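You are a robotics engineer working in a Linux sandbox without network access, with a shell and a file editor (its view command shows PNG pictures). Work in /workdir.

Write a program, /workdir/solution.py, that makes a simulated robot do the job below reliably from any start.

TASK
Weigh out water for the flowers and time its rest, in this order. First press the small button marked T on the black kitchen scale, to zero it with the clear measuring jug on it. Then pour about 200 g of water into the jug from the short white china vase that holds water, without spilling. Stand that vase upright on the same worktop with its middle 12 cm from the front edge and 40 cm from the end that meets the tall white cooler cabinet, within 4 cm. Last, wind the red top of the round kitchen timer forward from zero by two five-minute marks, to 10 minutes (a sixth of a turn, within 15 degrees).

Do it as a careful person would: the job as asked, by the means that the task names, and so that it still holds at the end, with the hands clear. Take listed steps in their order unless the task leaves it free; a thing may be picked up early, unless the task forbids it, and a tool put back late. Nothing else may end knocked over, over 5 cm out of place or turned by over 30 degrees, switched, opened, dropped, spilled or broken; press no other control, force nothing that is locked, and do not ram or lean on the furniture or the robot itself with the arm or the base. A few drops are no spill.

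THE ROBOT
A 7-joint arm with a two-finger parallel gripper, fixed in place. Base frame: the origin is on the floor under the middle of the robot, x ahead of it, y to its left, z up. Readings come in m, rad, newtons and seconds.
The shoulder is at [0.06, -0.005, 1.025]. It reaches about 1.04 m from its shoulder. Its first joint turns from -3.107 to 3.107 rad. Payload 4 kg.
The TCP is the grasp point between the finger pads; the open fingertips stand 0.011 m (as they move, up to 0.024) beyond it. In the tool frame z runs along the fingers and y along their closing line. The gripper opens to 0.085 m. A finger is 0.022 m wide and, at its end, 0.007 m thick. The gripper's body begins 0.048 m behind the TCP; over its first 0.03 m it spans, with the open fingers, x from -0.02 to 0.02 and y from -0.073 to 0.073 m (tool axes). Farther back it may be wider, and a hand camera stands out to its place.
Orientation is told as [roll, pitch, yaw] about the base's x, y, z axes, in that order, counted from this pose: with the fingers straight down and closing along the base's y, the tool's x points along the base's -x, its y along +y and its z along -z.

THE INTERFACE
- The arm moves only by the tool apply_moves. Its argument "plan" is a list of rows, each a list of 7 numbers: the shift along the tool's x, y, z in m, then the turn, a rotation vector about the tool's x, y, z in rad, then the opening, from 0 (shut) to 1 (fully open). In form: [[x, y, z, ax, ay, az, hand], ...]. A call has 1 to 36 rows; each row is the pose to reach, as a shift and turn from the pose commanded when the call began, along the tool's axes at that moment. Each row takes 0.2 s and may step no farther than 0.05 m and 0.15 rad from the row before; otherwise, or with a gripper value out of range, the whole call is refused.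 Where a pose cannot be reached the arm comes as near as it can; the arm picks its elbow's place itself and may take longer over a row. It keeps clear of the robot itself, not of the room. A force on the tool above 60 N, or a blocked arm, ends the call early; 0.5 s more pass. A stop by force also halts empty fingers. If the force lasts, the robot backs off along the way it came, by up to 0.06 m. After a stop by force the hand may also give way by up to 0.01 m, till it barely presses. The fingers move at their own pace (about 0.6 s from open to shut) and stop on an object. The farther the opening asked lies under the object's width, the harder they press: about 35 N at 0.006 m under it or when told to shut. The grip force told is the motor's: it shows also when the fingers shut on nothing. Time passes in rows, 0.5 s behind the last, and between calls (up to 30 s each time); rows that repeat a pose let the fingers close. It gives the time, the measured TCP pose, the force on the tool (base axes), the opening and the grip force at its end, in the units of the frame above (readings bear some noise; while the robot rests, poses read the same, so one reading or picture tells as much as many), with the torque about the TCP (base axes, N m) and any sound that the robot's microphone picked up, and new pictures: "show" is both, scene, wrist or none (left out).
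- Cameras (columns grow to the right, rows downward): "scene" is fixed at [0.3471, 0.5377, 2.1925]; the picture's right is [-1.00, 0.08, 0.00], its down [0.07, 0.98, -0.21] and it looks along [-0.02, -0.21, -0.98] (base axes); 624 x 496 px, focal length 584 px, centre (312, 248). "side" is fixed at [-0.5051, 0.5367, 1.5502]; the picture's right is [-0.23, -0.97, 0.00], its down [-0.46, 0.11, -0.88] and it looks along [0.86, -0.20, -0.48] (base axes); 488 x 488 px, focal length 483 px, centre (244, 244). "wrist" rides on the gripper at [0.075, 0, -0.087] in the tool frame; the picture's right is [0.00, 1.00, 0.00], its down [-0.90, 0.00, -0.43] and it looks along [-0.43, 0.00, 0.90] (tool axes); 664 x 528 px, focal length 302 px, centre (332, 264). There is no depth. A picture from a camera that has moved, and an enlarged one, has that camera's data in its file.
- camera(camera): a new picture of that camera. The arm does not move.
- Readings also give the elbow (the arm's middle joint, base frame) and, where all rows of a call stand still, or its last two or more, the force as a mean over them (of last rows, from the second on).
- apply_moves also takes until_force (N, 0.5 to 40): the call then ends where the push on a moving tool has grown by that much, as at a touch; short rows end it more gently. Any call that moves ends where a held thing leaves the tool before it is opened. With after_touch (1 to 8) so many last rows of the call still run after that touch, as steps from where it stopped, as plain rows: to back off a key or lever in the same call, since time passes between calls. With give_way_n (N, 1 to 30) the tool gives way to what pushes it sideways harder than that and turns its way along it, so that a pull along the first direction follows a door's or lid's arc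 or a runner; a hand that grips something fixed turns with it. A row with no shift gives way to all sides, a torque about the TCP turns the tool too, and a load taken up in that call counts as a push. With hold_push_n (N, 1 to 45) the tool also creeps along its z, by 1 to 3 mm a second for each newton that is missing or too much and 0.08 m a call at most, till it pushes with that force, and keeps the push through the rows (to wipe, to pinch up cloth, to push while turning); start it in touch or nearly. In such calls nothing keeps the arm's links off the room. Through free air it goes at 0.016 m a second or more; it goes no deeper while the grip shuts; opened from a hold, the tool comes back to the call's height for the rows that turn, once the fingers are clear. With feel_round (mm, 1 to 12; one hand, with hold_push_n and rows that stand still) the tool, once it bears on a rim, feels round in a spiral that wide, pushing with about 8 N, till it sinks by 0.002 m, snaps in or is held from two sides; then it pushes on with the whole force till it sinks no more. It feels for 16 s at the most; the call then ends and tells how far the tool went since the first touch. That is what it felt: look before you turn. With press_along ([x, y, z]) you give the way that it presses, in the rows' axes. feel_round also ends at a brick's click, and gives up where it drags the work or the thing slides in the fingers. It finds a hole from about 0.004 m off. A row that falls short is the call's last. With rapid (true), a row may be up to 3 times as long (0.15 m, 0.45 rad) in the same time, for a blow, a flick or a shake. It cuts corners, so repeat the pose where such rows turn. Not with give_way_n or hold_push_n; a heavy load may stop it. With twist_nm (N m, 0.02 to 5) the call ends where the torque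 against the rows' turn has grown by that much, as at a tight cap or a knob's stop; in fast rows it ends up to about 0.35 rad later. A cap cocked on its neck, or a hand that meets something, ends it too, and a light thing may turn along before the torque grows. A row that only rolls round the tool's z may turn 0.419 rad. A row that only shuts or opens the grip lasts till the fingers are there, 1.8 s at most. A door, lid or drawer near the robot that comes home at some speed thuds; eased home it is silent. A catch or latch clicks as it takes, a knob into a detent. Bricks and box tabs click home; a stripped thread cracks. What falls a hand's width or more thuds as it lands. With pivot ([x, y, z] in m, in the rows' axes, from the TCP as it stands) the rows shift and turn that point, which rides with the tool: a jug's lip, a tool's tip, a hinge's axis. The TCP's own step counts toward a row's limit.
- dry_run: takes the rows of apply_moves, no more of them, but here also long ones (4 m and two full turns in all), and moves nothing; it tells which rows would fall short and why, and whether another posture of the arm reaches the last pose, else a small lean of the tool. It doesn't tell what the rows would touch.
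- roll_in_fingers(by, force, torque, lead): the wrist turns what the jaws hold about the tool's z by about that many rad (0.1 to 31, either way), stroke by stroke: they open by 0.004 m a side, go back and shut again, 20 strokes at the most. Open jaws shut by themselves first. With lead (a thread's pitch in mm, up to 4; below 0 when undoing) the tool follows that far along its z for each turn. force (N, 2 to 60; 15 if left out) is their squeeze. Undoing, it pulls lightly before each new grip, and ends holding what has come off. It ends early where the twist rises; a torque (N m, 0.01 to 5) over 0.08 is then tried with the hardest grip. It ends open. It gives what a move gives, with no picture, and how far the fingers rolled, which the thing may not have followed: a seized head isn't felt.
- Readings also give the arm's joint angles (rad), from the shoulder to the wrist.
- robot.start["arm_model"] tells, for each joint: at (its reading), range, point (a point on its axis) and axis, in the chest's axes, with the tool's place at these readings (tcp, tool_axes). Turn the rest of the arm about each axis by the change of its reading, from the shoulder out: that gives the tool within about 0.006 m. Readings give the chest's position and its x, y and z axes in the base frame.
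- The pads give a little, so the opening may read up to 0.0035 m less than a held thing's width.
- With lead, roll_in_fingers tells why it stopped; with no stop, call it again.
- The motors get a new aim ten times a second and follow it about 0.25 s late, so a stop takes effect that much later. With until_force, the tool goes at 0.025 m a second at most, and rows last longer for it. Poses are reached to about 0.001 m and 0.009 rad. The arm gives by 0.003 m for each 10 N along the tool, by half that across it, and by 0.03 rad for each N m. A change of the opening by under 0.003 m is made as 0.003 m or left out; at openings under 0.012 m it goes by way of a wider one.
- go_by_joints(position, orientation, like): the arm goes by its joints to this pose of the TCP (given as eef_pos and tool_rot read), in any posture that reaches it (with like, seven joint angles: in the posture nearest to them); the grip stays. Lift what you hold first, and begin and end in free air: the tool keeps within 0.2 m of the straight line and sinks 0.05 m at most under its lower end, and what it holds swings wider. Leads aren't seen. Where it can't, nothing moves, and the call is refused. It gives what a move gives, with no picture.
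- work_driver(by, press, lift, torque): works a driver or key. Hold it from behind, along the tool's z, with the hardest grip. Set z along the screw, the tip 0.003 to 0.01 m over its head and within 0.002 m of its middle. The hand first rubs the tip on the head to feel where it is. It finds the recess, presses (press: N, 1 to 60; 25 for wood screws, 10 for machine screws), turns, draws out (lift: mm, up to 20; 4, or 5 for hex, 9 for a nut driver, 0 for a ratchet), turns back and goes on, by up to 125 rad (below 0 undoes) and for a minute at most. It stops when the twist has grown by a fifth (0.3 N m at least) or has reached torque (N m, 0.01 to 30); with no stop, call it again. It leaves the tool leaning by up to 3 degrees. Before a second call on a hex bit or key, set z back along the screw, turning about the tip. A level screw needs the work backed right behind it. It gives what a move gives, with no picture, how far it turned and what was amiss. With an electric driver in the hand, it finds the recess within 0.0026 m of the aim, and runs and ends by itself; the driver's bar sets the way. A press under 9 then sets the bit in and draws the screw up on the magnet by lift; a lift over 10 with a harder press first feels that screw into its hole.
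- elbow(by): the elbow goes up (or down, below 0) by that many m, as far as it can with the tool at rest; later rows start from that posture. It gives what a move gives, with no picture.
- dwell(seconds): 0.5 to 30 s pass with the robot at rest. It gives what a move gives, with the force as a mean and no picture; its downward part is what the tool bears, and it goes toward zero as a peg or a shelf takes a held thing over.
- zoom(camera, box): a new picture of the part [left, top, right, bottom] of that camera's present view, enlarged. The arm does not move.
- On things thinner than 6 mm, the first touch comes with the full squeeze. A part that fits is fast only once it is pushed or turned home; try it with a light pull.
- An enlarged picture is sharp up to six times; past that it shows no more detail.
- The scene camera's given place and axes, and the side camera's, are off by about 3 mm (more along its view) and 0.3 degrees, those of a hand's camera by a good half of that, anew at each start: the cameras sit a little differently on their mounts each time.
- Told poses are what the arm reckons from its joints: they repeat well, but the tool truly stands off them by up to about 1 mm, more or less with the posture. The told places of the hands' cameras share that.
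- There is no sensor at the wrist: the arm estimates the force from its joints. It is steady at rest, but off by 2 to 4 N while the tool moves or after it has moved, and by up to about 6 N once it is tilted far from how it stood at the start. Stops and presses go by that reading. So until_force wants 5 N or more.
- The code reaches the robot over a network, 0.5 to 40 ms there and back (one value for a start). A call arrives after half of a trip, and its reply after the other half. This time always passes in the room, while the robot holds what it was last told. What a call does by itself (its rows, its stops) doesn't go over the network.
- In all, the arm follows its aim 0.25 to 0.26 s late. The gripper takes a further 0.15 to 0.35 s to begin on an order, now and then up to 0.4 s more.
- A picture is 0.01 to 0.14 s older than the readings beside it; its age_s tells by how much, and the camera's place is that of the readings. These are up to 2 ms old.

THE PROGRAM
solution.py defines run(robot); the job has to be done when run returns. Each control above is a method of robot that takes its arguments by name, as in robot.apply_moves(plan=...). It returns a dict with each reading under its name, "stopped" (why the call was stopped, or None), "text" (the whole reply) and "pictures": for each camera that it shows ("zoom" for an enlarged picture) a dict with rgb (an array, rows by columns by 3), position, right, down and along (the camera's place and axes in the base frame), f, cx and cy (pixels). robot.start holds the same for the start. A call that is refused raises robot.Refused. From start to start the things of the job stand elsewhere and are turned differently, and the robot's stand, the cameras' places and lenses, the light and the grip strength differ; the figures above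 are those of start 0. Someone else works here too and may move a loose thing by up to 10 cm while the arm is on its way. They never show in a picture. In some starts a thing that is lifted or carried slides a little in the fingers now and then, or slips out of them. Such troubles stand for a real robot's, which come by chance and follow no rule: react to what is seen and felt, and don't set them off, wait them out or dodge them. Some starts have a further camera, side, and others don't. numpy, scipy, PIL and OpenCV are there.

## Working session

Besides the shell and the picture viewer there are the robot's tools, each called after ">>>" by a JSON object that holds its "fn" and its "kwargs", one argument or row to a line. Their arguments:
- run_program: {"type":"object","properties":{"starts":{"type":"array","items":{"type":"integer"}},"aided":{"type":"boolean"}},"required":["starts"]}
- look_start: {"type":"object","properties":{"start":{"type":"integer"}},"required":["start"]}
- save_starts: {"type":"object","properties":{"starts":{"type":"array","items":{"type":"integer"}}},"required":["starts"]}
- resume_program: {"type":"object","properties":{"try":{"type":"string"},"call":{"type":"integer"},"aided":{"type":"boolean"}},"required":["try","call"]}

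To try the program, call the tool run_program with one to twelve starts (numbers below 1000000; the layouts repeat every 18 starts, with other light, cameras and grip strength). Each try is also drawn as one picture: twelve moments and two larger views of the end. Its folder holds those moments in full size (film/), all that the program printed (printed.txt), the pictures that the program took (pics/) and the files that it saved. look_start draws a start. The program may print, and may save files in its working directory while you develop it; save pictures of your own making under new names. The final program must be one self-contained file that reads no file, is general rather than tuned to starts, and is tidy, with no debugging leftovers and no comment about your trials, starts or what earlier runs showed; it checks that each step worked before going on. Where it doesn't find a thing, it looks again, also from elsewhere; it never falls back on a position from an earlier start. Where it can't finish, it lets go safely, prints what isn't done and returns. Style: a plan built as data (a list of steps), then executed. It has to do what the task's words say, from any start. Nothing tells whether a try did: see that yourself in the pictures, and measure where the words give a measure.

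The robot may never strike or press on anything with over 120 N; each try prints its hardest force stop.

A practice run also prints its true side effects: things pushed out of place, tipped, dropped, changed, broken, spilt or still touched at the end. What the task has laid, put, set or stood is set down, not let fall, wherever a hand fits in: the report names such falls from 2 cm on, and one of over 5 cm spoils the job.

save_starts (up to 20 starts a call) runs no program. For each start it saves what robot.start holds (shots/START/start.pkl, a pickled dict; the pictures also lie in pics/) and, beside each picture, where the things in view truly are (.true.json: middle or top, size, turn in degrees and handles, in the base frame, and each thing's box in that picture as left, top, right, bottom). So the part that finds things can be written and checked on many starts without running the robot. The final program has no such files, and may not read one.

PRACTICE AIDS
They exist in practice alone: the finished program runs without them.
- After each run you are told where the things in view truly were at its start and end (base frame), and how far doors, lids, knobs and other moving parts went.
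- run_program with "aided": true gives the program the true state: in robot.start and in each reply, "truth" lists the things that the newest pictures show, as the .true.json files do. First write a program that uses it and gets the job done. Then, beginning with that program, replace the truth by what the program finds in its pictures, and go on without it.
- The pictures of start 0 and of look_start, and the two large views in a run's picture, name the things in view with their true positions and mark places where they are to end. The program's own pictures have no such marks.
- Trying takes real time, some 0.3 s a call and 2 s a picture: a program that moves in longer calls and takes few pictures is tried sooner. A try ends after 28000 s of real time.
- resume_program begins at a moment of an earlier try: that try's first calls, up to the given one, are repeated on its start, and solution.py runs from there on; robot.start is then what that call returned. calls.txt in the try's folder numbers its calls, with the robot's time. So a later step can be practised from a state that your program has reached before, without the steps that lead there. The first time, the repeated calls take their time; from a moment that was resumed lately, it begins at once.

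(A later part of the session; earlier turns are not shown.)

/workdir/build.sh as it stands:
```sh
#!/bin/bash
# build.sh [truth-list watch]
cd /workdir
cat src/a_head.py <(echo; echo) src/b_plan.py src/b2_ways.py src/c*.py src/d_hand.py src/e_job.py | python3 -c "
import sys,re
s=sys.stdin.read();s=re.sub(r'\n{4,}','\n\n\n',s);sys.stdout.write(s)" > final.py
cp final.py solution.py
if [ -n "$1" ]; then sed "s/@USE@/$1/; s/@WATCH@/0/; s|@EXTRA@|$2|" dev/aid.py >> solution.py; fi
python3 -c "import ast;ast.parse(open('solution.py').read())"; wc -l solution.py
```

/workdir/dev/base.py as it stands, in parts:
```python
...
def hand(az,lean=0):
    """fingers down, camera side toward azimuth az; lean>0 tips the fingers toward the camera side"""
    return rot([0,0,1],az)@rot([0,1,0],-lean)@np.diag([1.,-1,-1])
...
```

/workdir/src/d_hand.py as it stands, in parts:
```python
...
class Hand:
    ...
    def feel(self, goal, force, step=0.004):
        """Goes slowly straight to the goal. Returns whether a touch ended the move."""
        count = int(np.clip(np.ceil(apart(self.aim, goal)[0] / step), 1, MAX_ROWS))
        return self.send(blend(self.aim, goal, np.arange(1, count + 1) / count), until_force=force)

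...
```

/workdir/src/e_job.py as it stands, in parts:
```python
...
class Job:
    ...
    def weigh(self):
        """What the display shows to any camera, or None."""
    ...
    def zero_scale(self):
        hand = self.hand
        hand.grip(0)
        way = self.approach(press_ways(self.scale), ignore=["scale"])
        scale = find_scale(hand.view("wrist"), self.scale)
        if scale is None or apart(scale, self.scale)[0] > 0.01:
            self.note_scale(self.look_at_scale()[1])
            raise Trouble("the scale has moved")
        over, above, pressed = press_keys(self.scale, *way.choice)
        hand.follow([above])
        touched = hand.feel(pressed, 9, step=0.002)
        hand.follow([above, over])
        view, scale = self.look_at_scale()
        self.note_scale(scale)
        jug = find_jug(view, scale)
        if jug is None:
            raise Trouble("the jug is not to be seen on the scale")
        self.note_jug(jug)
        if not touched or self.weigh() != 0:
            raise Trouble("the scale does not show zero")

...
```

>>> {"fn": "run_program", "kwargs": {
  "starts": [7,8,9,2,14,10],
  "aided": true
}}

```text
start 7: the program ran to its end; ended at 174 s after 109 calls; force stops 0; side effects: none; picture: runs/011_start7/film.png
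truly, at the start (base frame, m): kitchen scale tare button middle [0.454, -0.265, 0.929], slid to -0.0 (shut 0.0, open 0.002); china posy vase middle [0.539, 0.163, 0.99], turned 66.0 degrees; measuring jug middle [0.558, -0.195, 1.0], turned 90.0 degrees; right sink unit worktop top [0.688, 0.018, 0.91], turned -90.0 degrees; dial middle [0.588, 0.357, 0.958], turned to 0.0 degrees (shut 0.0, open 355.0); kitchen scale middle [0.54, -0.21, 0.919], turned -90.0 degrees; top sink unit drawer middle [0.625, -0.039, 0.787], slid to 0.0 (shut 0.0, open 0.475); lid middle [0.8, 0.03, 0.998], turned -90.0 degrees
truly, at the end (base frame, m): kitchen scale tare button middle [0.454, -0.265, 0.929], slid to -0.0 (shut 0.0, open 0.002); china posy vase middle [0.497, 0.038, 0.99], turned 101.0 degrees; measuring jug middle [0.558, -0.195, 1.0], turned 90.0 degrees; right sink unit worktop top [0.688, 0.018, 0.91], turned -90.0 degrees; dial middle [0.589, 0.358, 0.958], turned to 59.9 degrees (shut 0.0, open 355.0); kitchen timer middle [0.589, 0.358, 0.927], turned 107.0 degrees; teaspoon middle [0.7, 0.32, 0.917], turned 90.0 degrees
truly, parts that move: kitchen scale tare button slides from 0 (shut) to 2 (open) mm: -0 at the start, -0 to 1.6 on the way, -0 at the end; dial turns from 0 (shut) to 355 (open) degrees: 0 at the start, 0 to 61.3 on the way, 59.9 at the end; top sink unit drawer slides from 0 (shut) to 475 (open) mm: 0 at the start, 0 to 0 on the way, 0 at the end; kettle lid turns from 0 (shut) to 82 (open) degrees: -0 at the start, -0 to -0 on the way, -0 at the end; kettle switch turns from 0 (shut) to 14 (open) degrees: 0 at the start, 0 to 0 on the way, 0 at the end; second sink unit drawer slides from 0 (shut) to 475 (open) mm: 0 at the start, 0 to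 0 on the way, 0 at the end
The scale shows 197 g.
The vase stands 0.4 cm from its place.
The timer's dial is wound by 60 degrees.
The job is done.

start 8: the program ran to its end; ended at 196 s after 116 calls; force stops 0; side effects: none; picture: runs/011_start8/film.png
truly, at the start (base frame, m): kitchen scale tare button middle [0.544, 0.169, 0.929], slid to -0.0 (shut 0.0, open 0.002); china posy vase middle [0.318, 0.539, 0.99], turned 132.0 degrees; measuring jug middle [0.568, 0.292, 1.0], turned 135.0 degrees; right sink unit worktop top [0.509, 0.534, 0.91], turned -45.0 degrees; dial middle [0.472, 0.517, 0.958], turned to 0.0 degrees (shut 0.0, open 355.0); kitchen scale middle [0.566, 0.269, 0.919], turned -45.0 degrees
truly, at the end (base frame, m): kitchen scale tare button middle [0.544, 0.169, 0.929], slid to -0.0 (shut 0.0, open 0.002); china posy vase middle [0.347, 0.404, 0.99], turned -161.0 degrees; measuring jug middle [0.568, 0.292, 1.0], turned 135.0 degrees; right sink unit worktop top [0.509, 0.534, 0.91], turned -45.0 degrees; dial middle [0.472, 0.518, 0.958], turned to 60.8 degrees (shut 0.0, open 355.0); kitchen timer middle [0.472, 0.518, 0.927], turned 66.0 degrees; kitchen scale middle [0.566, 0.269, 0.919], turned -45.0 degrees; lid middle [0.58, 0.622, 0.998], turned -45.0 degrees; flower food tin middle [0.58, 0.622, 0.95], turned -45.0 degrees; top sink unit drawer middle [0.504, 0.45, 0.787], slid to 0.0 (shut 0.0, open 0.475); kettle lid middle [0.806, 0.47, 1.125], turned to -0.0 degrees (shut 0.0, open 82.0); kettle middle [0.779, 0.463, 1.024], turned -165.0 degrees
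truly, parts that move: kitchen scale tare button slides from 0 (shut) to 2 (open) mm: -0 at the start, -0 to 1.7 on the way, -0 at the end; dial turns from 0 (shut) to 355 (open) degrees: 0 at the start, 0 to 62 on the way, 60.8 at the end; kettle lid turns from 0 (shut) to 82 (open) degrees: -0 at the start, -0 to -0 on the way, -0 at the end; top sink unit drawer slides from 0 (shut) to 475 (open) mm: 0 at the start, 0 to 0 on the way, 0 at the end; second sink unit drawer slides from 0 (shut) to 475 (open) mm: 0 at the start, 0 to 0 on the way, 0 at the end; kettle switch turns from 0 (shut) to 14 (open) degrees: 0 at the start, 0 to 0 on the way, 0 at the end
The scale shows 200 g.
The vase stands 1.9 cm from its place.
The timer's dial is wound by 61 degrees.
The job is done.

start 9: the program ran to its end; ended at 196 s after 116 calls; force stops 0; side effects: none; picture: runs/011_start9/film.png
truly, at the start (base frame, m): kitchen scale tare button middle [0.579, 0.063, 0.929], slid to -0.0 (shut 0.0, open 0.002); china posy vase middle [0.416, 0.513, 0.99], turned -83.0 degrees; measuring jug middle [0.603, 0.186, 1.0], turned 135.0 degrees; right sink unit worktop top [0.545, 0.428, 0.91], turned -45.0 degrees; dial middle [0.503, 0.379, 0.958], turned to 0.0 degrees (shut 0.0, open 355.0); kitchen scale middle [0.601, 0.163, 0.919], turned -45.0 degrees; kitchen timer middle [0.503, 0.379, 0.927], turned -91.0 degrees
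truly, at the end (base frame, m): china posy vase middle [0.378, 0.297, 0.99], turned 17.0 degrees; measuring jug middle [0.603, 0.186, 1.0], turned 135.0 degrees; right sink unit worktop top [0.545, 0.428, 0.91], turned -45.0 degrees; dial middle [0.503, 0.379, 0.958], turned to 60.2 degrees (shut 0.0, open 355.0); kitchen timer middle [0.503, 0.379, 0.927], turned -91.0 degrees; kitchen scale middle [0.601, 0.163, 0.919], turned -45.0 degrees; lid middle [0.615, 0.516, 0.998], turned -45.0 degrees; flower food tin middle [0.615, 0.516, 0.95], turned -45.0 degrees; top sink unit drawer middle [0.54, 0.344, 0.787], slid to 0.0 (shut 0.0, open 0.475); kettle lid middle [0.841, 0.364, 1.125], turned to -0.0 degrees (shut 0.0, open 82.0); kettle middle [0.814, 0.357, 1.024], turned -165.0 degrees; kettle switch middle [0.766, 0.444, 0.948], turned to 0.0 degrees (shut 0.0, open 14.0)
truly, parts that move: kitchen scale tare button slides from 0 (shut) to 2 (open) mm: -0 at the start, -0 to 1.7 on the way, -0 at the end; dial turns from 0 (shut) to 355 (open) degrees: 0 at the start, 0 to 61.4 on the way, 60.2 at the end; kettle lid turns from 0 (shut) to 82 (open) degrees: -0 at the start, -0 to -0 on the way, -0 at the end; top sink unit drawer slides from 0 (shut) to 475 (open) mm: 0 at the start, 0 to 0 on the way, 0 at the end; kettle switch turns from 0 (shut) to 14 (open) degrees: 0 at the start, 0 to 0 on the way, 0 at the end; second sink unit drawer slides from 0 (shut) to 475 (open) mm: 0 at the start, 0 to 0 on the way, 0 at the end
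The scale shows 199 g.
The vase stands 2.3 cm from its place.
The timer's dial is wound by 60 degrees.
The job is done.

start 2: the program ran to its end; ended at 184 s after 113 calls; force stops 0; side effects: none; picture: runs/011_start2/film.png
truly, at the start (base frame, m): kitchen scale tare button middle [0.579, 0.134, 0.929], slid to -0.0 (shut 0.0, open 0.002); china posy vase middle [0.393, 0.559, 0.99], turned 151.0 degrees; measuring jug middle [0.603, 0.256, 1.0], turned 135.0 degrees; right sink unit worktop top [0.545, 0.499, 0.91], turned -45.0 degrees; dial middle [0.218, 0.578, 0.958], turned to 0.0 degrees (shut 0.0, open 355.0); kitchen scale middle [0.601, 0.233, 0.919], turned -45.0 degrees
truly, at the end (base frame, m): kitchen scale tare button middle [0.579, 0.134, 0.929], slid to -0.0 (shut 0.0, open 0.002); china posy vase middle [0.397, 0.379, 0.99], turned -151.0 degrees; measuring jug middle [0.603, 0.256, 1.0], turned 135.0 degrees; right sink unit worktop top [0.545, 0.499, 0.91], turned -45.0 degrees; dial middle [0.218, 0.58, 0.958], turned to 60.8 degrees (shut 0.0, open 355.0); kitchen timer middle [0.218, 0.58, 0.927], turned 154.0 degrees
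truly, parts that move: kitchen scale tare button slides from 0 (shut) to 2 (open) mm: -0 at the start, -0 to 1.7 on the way, -0 at the end; dial turns from 0 (shut) to 355 (open) degrees: 0 at the start, 0 to 62.3 on the way, 60.8 at the end; kettle lid turns from 0 (shut) to 82 (open) degrees: -0 at the start, -0 to -0 on the way, -0 at the end; top sink unit drawer slides from 0 (shut) to 475 (open) mm: 0 at the start, 0 to 0 on the way, 0 at the end; kettle switch turns from 0 (shut) to 14 (open) degrees: 0 at the start, 0 to 0 on the way, 0 at the end
The scale shows 195 g.
The vase stands 0.3 cm from its place.
The timer's dial is wound by 61 degrees.
The job is done.

start 14: the program ran to its end; ended at 77 s after 42 calls; force stops 0; side effects: none; picture: runs/011_start14/film.png
truly, at the start (base frame, m): kitchen scale tare button middle [0.715, 0.354, 0.929], slid to -0.0 (shut 0.0, open 0.002); china posy vase middle [0.301, 0.398, 0.99], turned -141.0 degrees; measuring jug middle [0.645, 0.458, 1.0], turned -180.0 degrees; right sink unit worktop top [0.432, 0.588, 0.91], turned 0.0 degrees; dial middle [0.322, 0.78, 0.958], turned to 0.0 degrees (shut 0.0, open 355.0)
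truly, at the end (base frame, m): kitchen scale tare button middle [0.715, 0.354, 0.929], slid to -0.0 (shut 0.0, open 0.002); china posy vase middle [0.301, 0.398, 0.99], turned -141.0 degrees; measuring jug middle [0.645, 0.458, 1.0], turned -180.0 degrees; right sink unit worktop top [0.432, 0.588, 0.91], turned 0.0 degrees; dial middle [0.322, 0.78, 0.958], turned to 0.0 degrees (shut 0.0, open 355.0); kitchen scale middle [0.66, 0.44, 0.919], turned 0.0 degrees; kettle lid middle [0.688, 0.752, 1.125], turned to -0.0 degrees (shut 0.0, open 82.0); top sink unit drawer middle [0.489, 0.525, 0.787], slid to 0.0 (shut 0.0, open 0.475)
truly, parts that move: kitchen scale tare button slides from 0 (shut) to 2 (open) mm: -0 at the start, -0 to 2 on the way, -0 at the end; dial turns from 0 (shut) to 355 (open) degrees: 0 at the start, 0 to 0 on the way, 0 at the end; kettle lid turns from 0 (shut) to 82 (open) degrees: -0 at the start, -0 to -0 on the way, -0 at the end; top sink unit drawer slides from 0 (shut) to 475 (open) mm: 0 at the start, 0 to 0 on the way, 0 at the end; second sink unit drawer slides from 0 (shut) to 475 (open) mm: 0 at the start, 0 to 0 on the way, 0 at the end; kettle switch turns from 0 (shut) to 14 (open) degrees: 0 at the start, 0 to 0 on the way, 0 at the end
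Could not zero the scale: the scale does not show zero.
Could not zero the scale: the scale does not show zero.
Could not zero the scale: the scale does not show zero.
Could not zero the scale: the scale does not show zero.
Not done: zero the scale; pour the water; stand the vase in its place; wind the timer.

start 10: the program ran to its end; ended at 194 s after 107 calls; force stops 0; side effects: none; picture: runs/011_start10/film.png
truly, at the start (base frame, m): kitchen scale tare button middle [0.544, 0.169, 0.929], slid to -0.0 (shut 0.0, open 0.002); china posy vase middle [0.29, 0.492, 0.99], turned 168.0 degrees; measuring jug middle [0.568, 0.292, 1.0], turned 135.0 degrees; right sink unit worktop top [0.509, 0.534, 0.91], turned -45.0 degrees; dial middle [0.537, 0.508, 0.958], turned to 0.0 degrees (shut 0.0, open 355.0); flower cooler door middle [0.824, -0.191, 0.956], turned to 0.0 degrees (shut 0.0, open 112.0)
truly, at the end (base frame, m): kitchen scale tare button middle [0.544, 0.169, 0.929], slid to -0.0 (shut 0.0, open 0.002); china posy vase middle [0.361, 0.417, 0.99], turned 172.0 degrees; measuring jug middle [0.568, 0.292, 1.0], turned 135.0 degrees; right sink unit worktop top [0.509, 0.534, 0.91], turned -45.0 degrees; dial middle [0.537, 0.509, 0.958], turned to 60.1 degrees (shut 0.0, open 355.0); kitchen timer middle [0.537, 0.509, 0.927], turned -135.0 degrees; kitchen scale middle [0.566, 0.269, 0.919], turned -45.0 degrees; lid middle [0.58, 0.622, 0.998], turned -45.0 degrees; flower food tin middle [0.58, 0.622, 0.95], turned -45.0 degrees; kettle lid middle [0.806, 0.47, 1.125], turned to -0.0 degrees (shut 0.0, open 82.0); kettle middle [0.779, 0.463, 1.024], turned -165.0 degrees; kettle switch middle [0.731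, 0.55, 0.948], turned to 0.0 degrees (shut 0.0, open 14.0); top sink unit drawer middle [0.504, 0.45, 0.787], slid to 0.0 (shut 0.0, open 0.475); kettle base middle [0.809, 0.471, 0.921], turned -165.0 degrees; kettle base plug middle [0.799, 0.665, 1.08], turned -45.0 degrees
truly, parts that move: kitchen scale tare button slides from 0 (shut) to 2 (open) mm: -0 at the start, -0 to 2 on the way, -0 at the end; dial turns from 0 (shut) to 355 (open) degrees: 0 at the start, 0 to 61.8 on the way, 60.1 at the end; flower cooler door turns from 0 (shut) to 112 (open) degrees: 0 at the start, 0 to 0 on the way, 0 at the end; kettle lid turns from 0 (shut) to 82 (open) degrees: -0 at the start, -0 to -0 on the way, -0 at the end; top sink unit drawer slides from 0 (shut) to 475 (open) mm: 0 at the start, 0 to 0 on the way, 0 at the end; kettle switch turns from 0 (shut) to 14 (open) degrees: 0 at the start, 0 to 0 on the way, 0 at the end; second sink unit drawer slides from 0 (shut) to 475 (open) mm: 0 at the start, 0 to 0 on the way, 0 at the end
Could not zero the scale: the scale does not show zero.
The scale shows 198 g.
The vase stands 0.0 cm from its place.
The timer's dial is wound by 60 degrees.
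The job is done.
```

```bash
cd /workdir && head -40 runs/011_start14/trace.txt | cut -c1-220; echo; head -34 runs/011_start10/trace.txt | cut -c1-220; ls runs/011_start14/pics | head -30
```

```text
     find scale scene (array([0.66, 0.44]), np.float64(0.0)) 
     find corner scene (array([0.81, 0.28]), np.float64(0.0)) 
  #2 go_by_joints t=9.5 tcp [-0.186  0.05   1.152] w 0.0851 F [-0.1  1.1 -1. ] T [-0.26 -0.08 -0.25] q [ 0.52  0.61 -0.02  0.72  0.02  1.46 -0.01]  
   way None cost 1.25 own 0.87 of 22 planned q [ 0.53  0.61  0.02  0.71 -0.01  1.46  0.  ]
     find scale wrist (array([-0.15,  0.16]), np.float64(-0.0)) 
     find corner wrist (array([0., 0.]), np.float64(0.0)) 
     find timer scene [-0.488  0.5  ] 
  #5 apply_moves t=11.5 tcp [-0.186  0.049  1.152] w 0.0 F [-0.2  1.3 -0.7] T [-0.29 -0.07 -0.26] q [ 0.52  0.61 -0.02  0.72  0.02  1.46 -0.01]  
  #6 go_by_joints t=14.4 tcp [-0.166  0.054  1.157] w 0.0 F [ 1.1  1.2 -1.6] T [-0.22  0.33 -0.05] q [ 0.35  0.53 -0.05  0.95 -0.31  1.19 -0.42]  
  #7 go_by_joints t=15.8 tcp [-0.129  0.015  1.126] w 0.0 F [ 0.3 -0.3 -2.3] T [0.07 0.15 0.11] q [ 0.2   0.56 -0.05  1.07 -0.54  1.06 -0.6 ]  
   way (270, 60, 40) cost 1.87 own 0.80 of 74 planned q [ 0.19  0.56 -0.08  1.08 -0.51  1.05 -0.61]
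     find scale wrist (array([-0.15,  0.16]), np.float64(-0.0)) 
  #9 apply_moves t=18.4 tcp [-0.1    0.064  0.965] w 0.0 F [ 0.8  0.  -2.3] T [0.05 0.2  0.2 ] q [ 0.24  0.77 -0.12  1.23 -0.6   0.7  -0.45]  
  #10 apply_moves t=21.1 tcp [-0.101  0.065  0.949] w 0.0 F [-1.6 -1.2  3. ] T [0.07 0.15 0.17] q [ 0.23  0.78 -0.14  1.25 -0.61  0.66 -0.42]  ['heard: click']
  #11 apply_moves t=23.9 tcp [-0.129  0.015  1.122] w 0.0 F [ 0.7  1.2 -3.1] T [-0.19  0.21 -0.2 ] q [ 0.2   0.56 -0.06  1.09 -0.53  1.04 -0.61]  
  #12 go_by_joints t=26.1 tcp [-0.193  0.114  1.194] w 0.0 F [-0.4 -0.1 -2.3] T [ 0.02  0.17 -0.09] q [ 0.47  0.53 -0.03  0.85 -0.28  1.22 -0.23]  
  #13 go_by_joints t=27.6 tcp [-0.186  0.05   1.153] w 0.0 F [-0.5  0.7 -0.5] T [-0.14  0.16 -0.12] q [ 0.54  0.61  0.04  0.72 -0.02  1.46  0.  ]  
   way None cost 1.14 own 0.87 of 24 planned q [ 0.53  0.61  0.02  0.71 -0.01  1.46  0.  ]
     find scale wrist (array([-0.15,  0.16]), np.float64(-0.0)) 
     find jug wrist [-0.15   0.178] 
Could not zero the scale: the scale does not show zero.
  #15 apply_moves t=28.5 tcp [-0.186  0.05   1.153] w 0.0 F [-0.5  0.9 -0.2] T [-0.18  0.18 -0.13] q [ 0.54  0.61  0.04  0.72 -0.02  1.46  0.  ]  
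  #16 go_by_joints t=31.6 tcp [-0.174  0.046  1.15 ] w 0.0 F [-0.4 -0.5 -1.9] T [ 0.05  0.05 -0.07] q [ 0.38  0.55 -0.01  0.9  -0.29  1.27  0.46]  
  #17 go_by_joints t=33.8 tcp [-0.129  0.017  1.125] w 0.0 F [-0.4  0.7 -2.4] T [ 0.07  0.12 -0.05] q [ 0.22  0.56 -0.02  1.07 -0.55  1.06  0.97]  
   way (0, 60, 40) cost 1.34 own 0.80 of 162 planned q [ 0.24  0.56  0.02  1.07 -0.58  1.07  0.99]
     find scale wrist (array([-0.15,  0.16]), np.float64(-0.0)) 
  #19 apply_moves t=36.4 tcp [-0.1    0.067  0.967] w 0.0 F [ 0.1 -0.3 -1.2] T [-0.02  0.11  0.17] q [ 0.27  0.76 -0.07  1.22 -0.62  0.72  1.13]  
  #20 apply_moves t=39.2 tcp [-0.1    0.067  0.953] w 0.0 F [-1.7 -0.5  5.7] T [0.   0.12 0.02] q [ 0.26  0.78 -0.09  1.24 -0.64  0.68  1.16]  ['heard: click']
  #21 apply_moves t=41.9 tcp [-0.128  0.016  1.119] w 0.0 F [ 0.6  0.  -3.6] T [ 0.16  0.28 -0.06] q [ 0.22  0.56 -0.01  1.09 -0.56  1.05  0.99]  
  #22 go_by_joints t=43.8 tcp [-0.151  0.032  1.196] w 0.0 F [ 0.6  0.1 -2.5] T [0.15 0.26 0.08] q [ 0.3   0.52  0.02  0.89 -0.46  1.23  0.84]  
  #23 go_by_joints t=45.6 tcp [-0.17   0.035  1.152] w 0.0 F [ 0.9  1.1 -2.3] T [-0.09  0.34 -0.01] q [ 0.43  0.71  0.11  0.55 -0.29  1.61  0.64]  
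   way None cost 1.14 own 0.69 of 24 planned q [ 0.43  0.71  0.12  0.55 -0.3   1.62  0.64]
     find scale wrist (array([-0.15,  0.16]), np.float64(-0.0)) 
     find jug wrist [-0.15   0.178] 
Could not zero the scale: the scale does not show zero.
  #25 apply_moves t=46.5 tcp [-0.17   0.035  1.152] w 0.0 F [ 0.8  1.  -2.1] T [-0.12  0.23 -0.01] q [ 0.43  0.7   0.11  0.55 -0.29  1.61  0.64]  
  #26 go_by_joints t=49.2 tcp [-0.129  0.017  1.125] w 0.0 F [-0.3  1.8 -1.7] T [-0.18  0.26 -0.21] q [ 0.23  0.56 -0.    1.07 -0.56  1.07  0.98]  
   way (0, 60, 40) cost 1.31 own 0.80 of 158 planned q [ 0.24  0.56  0.02  1.07 -0.58  1.07  0.99]
     find scale wrist (array([-0.15,  0.16]), np.float64(-0.0)) 
  #28 apply_moves t=51.9 tcp [-0.099  0.067  0.967] w 0.0 F [ 0.4  1.1 -0.6] T [-0.19  0.32  0.03] q [ 0.26  0.77 -0.09  1.21 -0.61  0.72  1.12]  

     find scale scene (array([0.5659, 0.2687]), np.float64(-45.0)) 
     find corner scene (array([0.5588, 0.0495]), np.float64(-45.0)) 
  #2 go_by_joints t=6.5 tcp [-0.065 -0.076  1.164] w 0.0853 F [ 0.4 -0.5  1.3] T [ 0.31 -0.1  -0.14] q [-0.2   0.09 -0.4   1.42  0.12  1.46 -1.05]  
  #3 go_by_joints t=9.2 tcp [-0.171  0.035  1.152] w 0.0853 F [ 0.4 -0.3  0.6] T [0.25 0.07 0.11] q [-0.18  0.13 -0.79  1.48  0.21  1.25 -0.36]  
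   way None cost 1.18 own 0.69 of 57 planned q [-0.2   0.13 -0.81  1.48  0.21  1.24 -0.36]
     find scale wrist (array([-0.1502,  0.1603]), np.float64(0.0)) 
     find corner wrist (array([0., 0.]), np.float64(0.0)) 
     find timer scene [-0.3397  0.3088] 
  #6 apply_moves t=11.6 tcp [-0.17   0.035  1.152] w 0.0 F [ 0.6 -0.4  0.7] T [0.26 0.08 0.1 ] q [-0.19  0.13 -0.79  1.48  0.21  1.25 -0.36]  
  #7 go_by_joints t=14.8 tcp [-0.12   0.032  1.169] w 0.0 F [ 1.5 -1.2  1.6] T [0.29 0.23 0.18] q [-0.44  0.   -0.63  1.62 -0.27  1.01 -0.35]  
  #8 go_by_joints t=16.7 tcp [-0.095  0.005  1.125] w 0.0 F [-0.2 -1.2  1. ] T [ 0.41 -0.05  0.14] q [-0.57 -0.01 -0.49  1.85 -0.67  0.92 -0.39]  
   way (270, 90, 40) cost 1.72 own 0.80 of 149 planned q [-0.35 -0.01 -0.27  1.85 -0.66  0.92 -0.4 ]
     find scale wrist (array([-0.1502,  0.1603]), np.float64(0.0)) 
  #10 apply_moves t=19.3 tcp [-0.095  0.064  0.966] w 0.0 F [ 0.8 -0.9  3.6] T [0.08 0.14 0.09] q [-0.43  0.35 -0.62  2.08 -0.81  0.3  -0.16]  
  #11 apply_moves t=22.1 tcp [-0.095  0.064  0.949] w 0.0 F [-2.1 -1.7 10.6] T [0.32 0.03 0.01] q [-0.47  0.41 -0.69  2.1  -0.85  0.22 -0.09]  ['heard: click']
  #12 apply_moves t=24.8 tcp [-0.094  0.006  1.122] w 0.0 F [-0.8 -1.1  3.3] T [ 0.06  0.03 -0.01] q [-0.52  0.   -0.44  1.85 -0.66  0.92 -0.4 ]  
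  #13 go_by_joints t=27.8 tcp [-0.088  0.023  1.167] w 0.0 F [-2.2 -0.7  2.3] T [ 0.16 -0.09 -0.1 ] q [-0.25  0.07 -0.24  1.58 -0.5   1.13  0.2 ]  
  #14 go_by_joints t=31.3 tcp [-0.129  0.035  1.153] w 0.0 F [-0.4 -1.1  1. ] T [ 0.29 -0.09  0.01] q [ 0.17  0.23  0.03  1.31 -0.33  1.46  1.18]  
   way None cost 0.77 own 0.59 of 61 planned q [ 0.22  0.23  0.09  1.32 -0.34  1.47  1.19]
     find scale wrist (array([-0.1502,  0.1603]), np.float64(0.0)) 
     find jug wrist [-0.15   0.178] 
Could not zero the scale: the scale does not show zero.
  #16 apply_moves t=32.2 tcp [-0.13   0.035  1.153] w 0.0 F [-0.4 -1.1  1.1] T [ 0.29 -0.1   0.02] q [ 0.18  0.23  0.03  1.31 -0.33  1.46  1.18]  
  #17 go_by_joints t=35.1 tcp [-0.095  0.008  1.125] w 0.0 F [-1.  -0.4  3.5] T [ 0.07  0.   -0.12] q [ 0.11 -0.02  0.17  1.86 -0.66  0.91  1.16]  
   way (0, 90, 40) cost 1.34 own 0.80 of 297 planned q [ 0.24 -0.02  0.3   1.86 -0.65  0.91  1.15]
     find scale wrist (array([-0.1502,  0.1603]), np.float64(0.0)) 
  #19 apply_moves t=37.9 tcp [-0.095  0.066  0.967] w 0.0 F [ 1.2 -2.7  3.3] T [0.53 0.18 0.26] q [ 0.09  0.28  0.03  2.08 -1.16  0.49  1.7 ]  
  #20 apply_moves t=40.8 tcp [-0.095  0.066  0.954] w 0.0 F [ 0.1 -0.7  4.7] T [0.27 0.03 0.03] q [ 0.07  0.31  0.    2.1  -1.24  0.47  1.79] stopped in row 11: the force on the tool changed by as much as was asked; the 
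  #21 apply_moves t=43.5 tcp [-0.095  0.008  1.125] w 0.0 F [ 1.8 -1.8  3.7] T [0.12 0.44 0.18] q [ 0.08 -0.02  0.15  1.86 -0.66  0.91  1.16]  
  #22 go_by_joints t=46.2 tcp [-0.13   0.035  1.153] w 0.0 F [ 0.  -0.1  0.8] T [ 0.22 -0.07 -0.13] q [ 0.2   0.23  0.06  1.32 -0.34  1.46  1.18]  
   way None cost 0.68 own 0.59 of 62 planned q [ 0.19  0.23  0.05  1.32 -0.33  1.46  1.18]
     find scale wrist (array([-0.1502,  0.1603]), np.float64(0.0)) 
     find jug wrist [-0.15   0.178] 
     display scene 0
000_scene.json
000_scene.png
000_side.json
000_side.png
000_wrist.json
000_wrist.png
001_scene.json
001_scene.png
004_wrist.json
004_wrist.png
005_scene.json
005_scene.png
010_wrist.json
010_wrist.png
018_wrist.json
018_wrist.png
023_wrist.json
023_wrist.png
031_wrist.json
031_wrist.png
034_wrist.json
034_wrist.png
042_wrist.json
042_wrist.png
046_wrist.json
046_wrist.png
054_wrist.json
054_wrist.png
```

View /workdir/runs/011_start14/film.png

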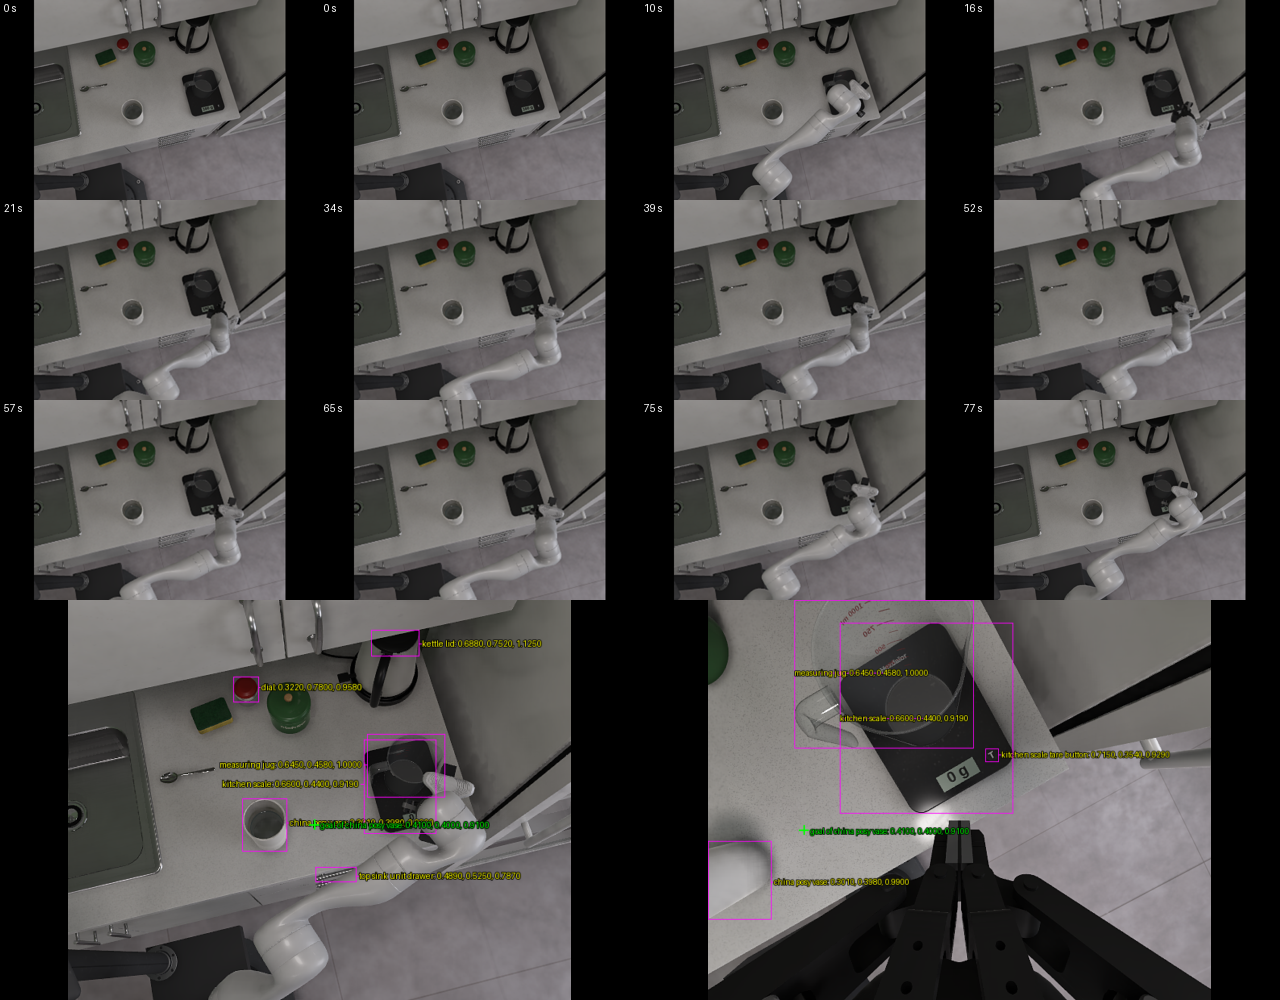

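```bash
cd /workdir && python3 - <<'E'
s=open('src/e_job.py').read()
s=s.replace("        touched = hand.feel(pressed, 9, step=0.002)","        hand.feel(pressed, 9, step=0.002)")
s=s.replace("if not touched or self.weigh() != 0:","if self.weigh() != 0:")
open('src/e_job.py','w').write(s)
E
for s in 7 8 9 2 10; do echo == $s; grep -E "in hand|display.*[0-9]$" runs/011_start$s/trace.txt | cut -c1-120; done
```

```text
== 7
     display scene 0
     in hand [-0.0011 -0.0001  0.0004] tilt 0 cmd 0.2 [0.945, 1.106]
     in hand [-0.0016  0.0005  0.0006] tilt 0 cmd 0.2 [0.945, 1.105]
     in hand [-0.0012  0.0004  0.0008] tilt 0 cmd 0.1 [0.945, 1.106]
     in hand [-0.0018  0.0013  0.001 ] tilt 39 cmd 39.8 [1.052, 1.243]
     in hand [-0.0015  0.0016 -0.0002] tilt 39 cmd 40.0 [1.05, 1.243]
     in hand [-0.0012  0.0011 -0.0002] tilt 45 cmd 45.2 [1.044, 1.234]
     display scene 0
     in hand [-0.001   0.0019  0.0001] tilt 50 cmd 50.9 [1.042, 1.228]
     display scene 0
     in hand [-0.001   0.0016 -0.    ] tilt 56 cmd 56.7 [1.043, 1.223]
     display scene 0
     in hand [-0.002   0.0018  0.0007] tilt 60 cmd 61.7 [1.044, 1.218]
     display side 0
     in hand [-0.0017  0.0007  0.0004] tilt 66 cmd 67.2 [1.049, 1.214]
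     display side 54
     in hand [-0.0014  0.0013  0.0009] tilt 72 cmd 73.0 [1.055, 1.209]
     display side 149
     in hand [-0.0018  0.0019  0.0008] tilt 74 cmd 75.4 [1.057, 1.207]
     display side 188
     display side 196
     display side 201
     in hand [-0.0019  0.002   0.0002] tilt 39 cmd 40.4 [1.05, 1.243]
     in hand [-0.0018  0.0016  0.0005] tilt 41 cmd 41.8 [1.051, 1.245]
     in hand [-0.0013  0.0011 -0.0001] tilt 41 cmd 41.6 [1.051, 1.245]
     in hand [-0.0009  0.0009 -0.0004] tilt 2 cmd 2.8 [0.941, 1.106]
     display side 197
     in hand [-0.0009  0.0011 -0.0006] tilt 2 cmd 2.8 [0.942, 1.107]
== 8
     display scene 0
     in hand [-0.0009  0.0003  0.0001] tilt 0 cmd 0.2 [0.945, 1.105]
     in hand [-0.0001  0.0004  0.0002] tilt 0 cmd 0.2 [0.945, 1.105]
     in hand [-0.0009  0.0014 -0.002 ] tilt 0 cmd 0.1 [0.942, 1.104]
     in hand [-0.0002  0.0009 -0.0019] tilt 39 cmd 39.8 [1.044, 1.249]
     in hand [-0.0011  0.0009 -0.0022] tilt 39 cmd 39.8 [1.044, 1.249]
     in hand [-0.0006  0.0011 -0.0023] tilt 45 cmd 45.3 [1.036, 1.241]
     display side 0
     in hand [-0.001   0.0005 -0.0016] tilt 50 cmd 50.8 [1.034, 1.236]
     display side 0
     in hand [-0.0014  0.0007 -0.0014] tilt 55 cmd 56.3 [1.034, 1.231]
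     display side 0
     in hand [-0.0013  0.0008 -0.0016] tilt 60 cmd 61.8 [1.036, 1.227]
     display scene 0
     in hand [-0.0014  0.0011 -0.0044] tilt 66 cmd 67.3 [1.04, 1.221]
     display side 57
     in hand [-0.001   0.0009 -0.0074] tilt 73 cmd 74.0 [1.048, 1.217]
     display scene 163
     display scene 171
     display scene 177
     display scene 182
     in hand [-0.0013  0.0017 -0.0071] tilt 74 cmd 75.1 [1.05, 1.216]
     display scene 191
     display scene 193
     in hand [-0.001   0.0019 -0.007 ] tilt 74 cmd 75.5 [1.051, 1.216]
     display scene 191
     in hand [-0.0017  0.0016 -0.0068] tilt 74 cmd 76.0 [1.052, 1.216]
     display scene 197
     display scene 199
     in hand [-0.0014  0.0007 -0.0073] tilt 40 cmd 41.6 [1.044, 1.248]
     in hand [-0.0017  0.0007 -0.0073] tilt 40 cmd 41.3 [1.044, 1.248]
     in hand [-0.0009  0.001  -0.0074] tilt 1 cmd 1.7 [0.941, 1.103]
     display scene 200
     in hand [-0.0013  0.0015 -0.0079] tilt 1 cmd 1.7 [0.941, 1.103]
== 9
     display scene 0
     in hand [-0.0013  0.0019  0.0005] tilt 1 cmd 0.1 [0.944, 1.107]
     in hand [-0.002   0.0029 -0.0037] tilt 2 cmd 0.1 [0.939, 1.103]
     in hand [-0.0014  0.0039 -0.0038] tilt 1 cmd 2.2 [0.944, 1.106]
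     in hand [-0.0011  0.0037 -0.0036] tilt 40 cmd 41.5 [1.043, 1.252]
     in hand [-0.0014  0.0042 -0.0031] tilt 40 cmd 42.0 [1.043, 1.252]
     in hand [-0.0017  0.0035 -0.0034] tilt 46 cmd 47.4 [1.037, 1.245]
     display scene 0
     in hand [-0.0017  0.0029 -0.0036] tilt 51 cmd 53.0 [1.034, 1.238]
     display scene 0
     in hand [-0.0015  0.0034 -0.0029] tilt 56 cmd 58.1 [1.034, 1.234]
     display scene 0
     in hand [-0.0014  0.0033 -0.003 ] tilt 62 cmd 63.8 [1.036, 1.229]
     display scene 2
     in hand [-0.0012  0.0039 -0.0033] tilt 68 cmd 69.2 [1.04, 1.225]
     display scene 81
     in hand [-0.0017  0.0036 -0.0037] tilt 73 cmd 74.7 [1.046, 1.221]
     display scene 173
     display scene 183
     display scene 190
     display scene 193
     in hand [-0.002   0.0037 -0.0036] tilt 73 cmd 74.9 [1.046, 1.221]
     display scene 189
     in hand [-0.0017  0.0035 -0.0042] tilt 74 cmd 75.4 [1.046, 1.22]
     display scene 191
     in hand [-0.002   0.0036 -0.0038] tilt 74 cmd 76.1 [1.048, 1.22]
     display scene 197
     display scene 199
     in hand [-0.0022  0.0031 -0.0036] tilt 41 cmd 42.1 [1.044, 1.253]
     in hand [-0.0019  0.0042 -0.0074] tilt 40 cmd 41.7 [1.041, 1.249]
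     in hand [-0.0024  0.0044 -0.007 ] tilt 2 cmd 2.4 [0.938, 1.103]
     display scene 199
     in hand [-0.0022  0.0042 -0.009 ] tilt 4 cmd 2.1 [0.935, 1.105]
     in hand [-0.0017  0.0046 -0.0089] tilt 1 cmd 3.5 [0.944, 1.106]
== 2
     display scene 0
     in hand [0.0002 0.0019 0.0012] tilt 1 cmd 0.2 [0.944, 1.106]
     in hand [-0.0004  0.0018  0.0009] tilt 1 cmd 0.3 [0.945, 1.108]
     in hand [-0.0002  0.0012  0.0015] tilt 1 cmd 0.2 [0.945, 1.107]
     in hand [-0.0013  0.001   0.0015] tilt 38 cmd 39.9 [1.049, 1.247]
     in hand [-0.0011  0.0019  0.0017] tilt 38 cmd 39.9 [1.048, 1.247]
     in hand [-0.002   0.0015  0.0015] tilt 44 cmd 45.4 [1.042, 1.239]
     display scene 0
     in hand [-0.001   0.0019  0.0017] tilt 49 cmd 50.9 [1.039, 1.232]
     display side 0
     in hand [-0.0009  0.0015  0.0012] tilt 55 cmd 56.3 [1.039, 1.227]
     display side 0
     in hand [-0.0019  0.0017  0.0014] tilt 60 cmd 62.1 [1.041, 1.222]
     display side 0
     in hand [-0.001   0.0011  0.0006] tilt 68 cmd 69.3 [1.048, 1.217]
     display scene 82
     in hand [-0.0012  0.0009  0.0015] tilt 73 cmd 74.9 [1.055, 1.213]
     display scene 173
     display scene 180
     display scene 185
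     display scene 189
     in hand [-0.0009  0.0013  0.0014] tilt 74 cmd 75.6 [1.055, 1.212]
     display scene 194
     display scene 191
     in hand [-0.0007  0.001   0.0013] tilt 74 cmd 75.7 [1.055, 1.212]
     display scene 194
     display scene 195
     in hand [-0.0012  0.0019  0.0013] tilt 41 cmd 42.4 [1.05, 1.247]
     in hand [-0.0011  0.0014  0.0011] tilt 40 cmd 42.2 [1.05, 1.247]
     in hand [-0.0008  0.0014  0.0013] tilt 1 cmd 2.8 [0.943, 1.107]
     display scene 195
     in hand [-0.001   0.002   0.0009] tilt 1 cmd 2.8 [0.943, 1.106]
== 10
     display scene 0
     in hand [0.0003 0.0007 0.0004] tilt 0 cmd 0.2 [0.945, 1.106]
     in hand [-0.0004  0.0004  0.0006] tilt 0 cmd 0.2 [0.945, 1.105]
     in hand [ 0.0002  0.0011 -0.0016] tilt 0 cmd 0.1 [0.943, 1.104]
     in hand [-0.      0.0013 -0.0012] tilt 39 cmd 39.8 [1.042, 1.25]
     in hand [-0.0005  0.001  -0.0015] tilt 40 cmd 40.0 [1.042, 1.25]
     in hand [-0.0012  0.0011 -0.0004] tilt 45 cmd 45.5 [1.036, 1.243]
     display scene 0
     in hand [-0.0008  0.0011 -0.0005] tilt 49 cmd 50.8 [1.033, 1.237]
     display scene 0
     in hand [-0.0011  0.0012 -0.0005] tilt 55 cmd 56.4 [1.032, 1.232]
     display scene 0
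     in hand [-0.0017  0.0009  0.0001] tilt 60 cmd 61.9 [1.035, 1.228]
     display scene 0
     in hand [-0.0013  0.0011  0.0003] tilt 66 cmd 67.2 [1.038, 1.224]
     display scene 52
     in hand [-0.0014  0.0006 -0.0005] tilt 71 cmd 72.8 [1.044, 1.221]
     display scene 145
     in hand [-0.0007  0.0011 -0.0005] tilt 74 cmd 75.6 [1.048, 1.218]
     display scene 194
     display scene 201
     in hand [-0.0019  0.001  -0.0003] tilt 39 cmd 40.4 [1.043, 1.25]
     in hand [-0.0009  0.0012 -0.0001] tilt 39 cmd 39.7 [1.043, 1.25]
     in hand [-0.0004  0.0016 -0.0012] tilt 1 cmd 0.2 [0.943, 1.105]
     display scene 198
     in hand [-0.0002  0.0008 -0.0019] tilt 1 cmd 0.1 [0.942, 1.104]
```

```bash
cd /workdir && ./build.sh scale,corner,jug,vase,timer,clutter,held,dial
```

```text
1209 solution.py
```

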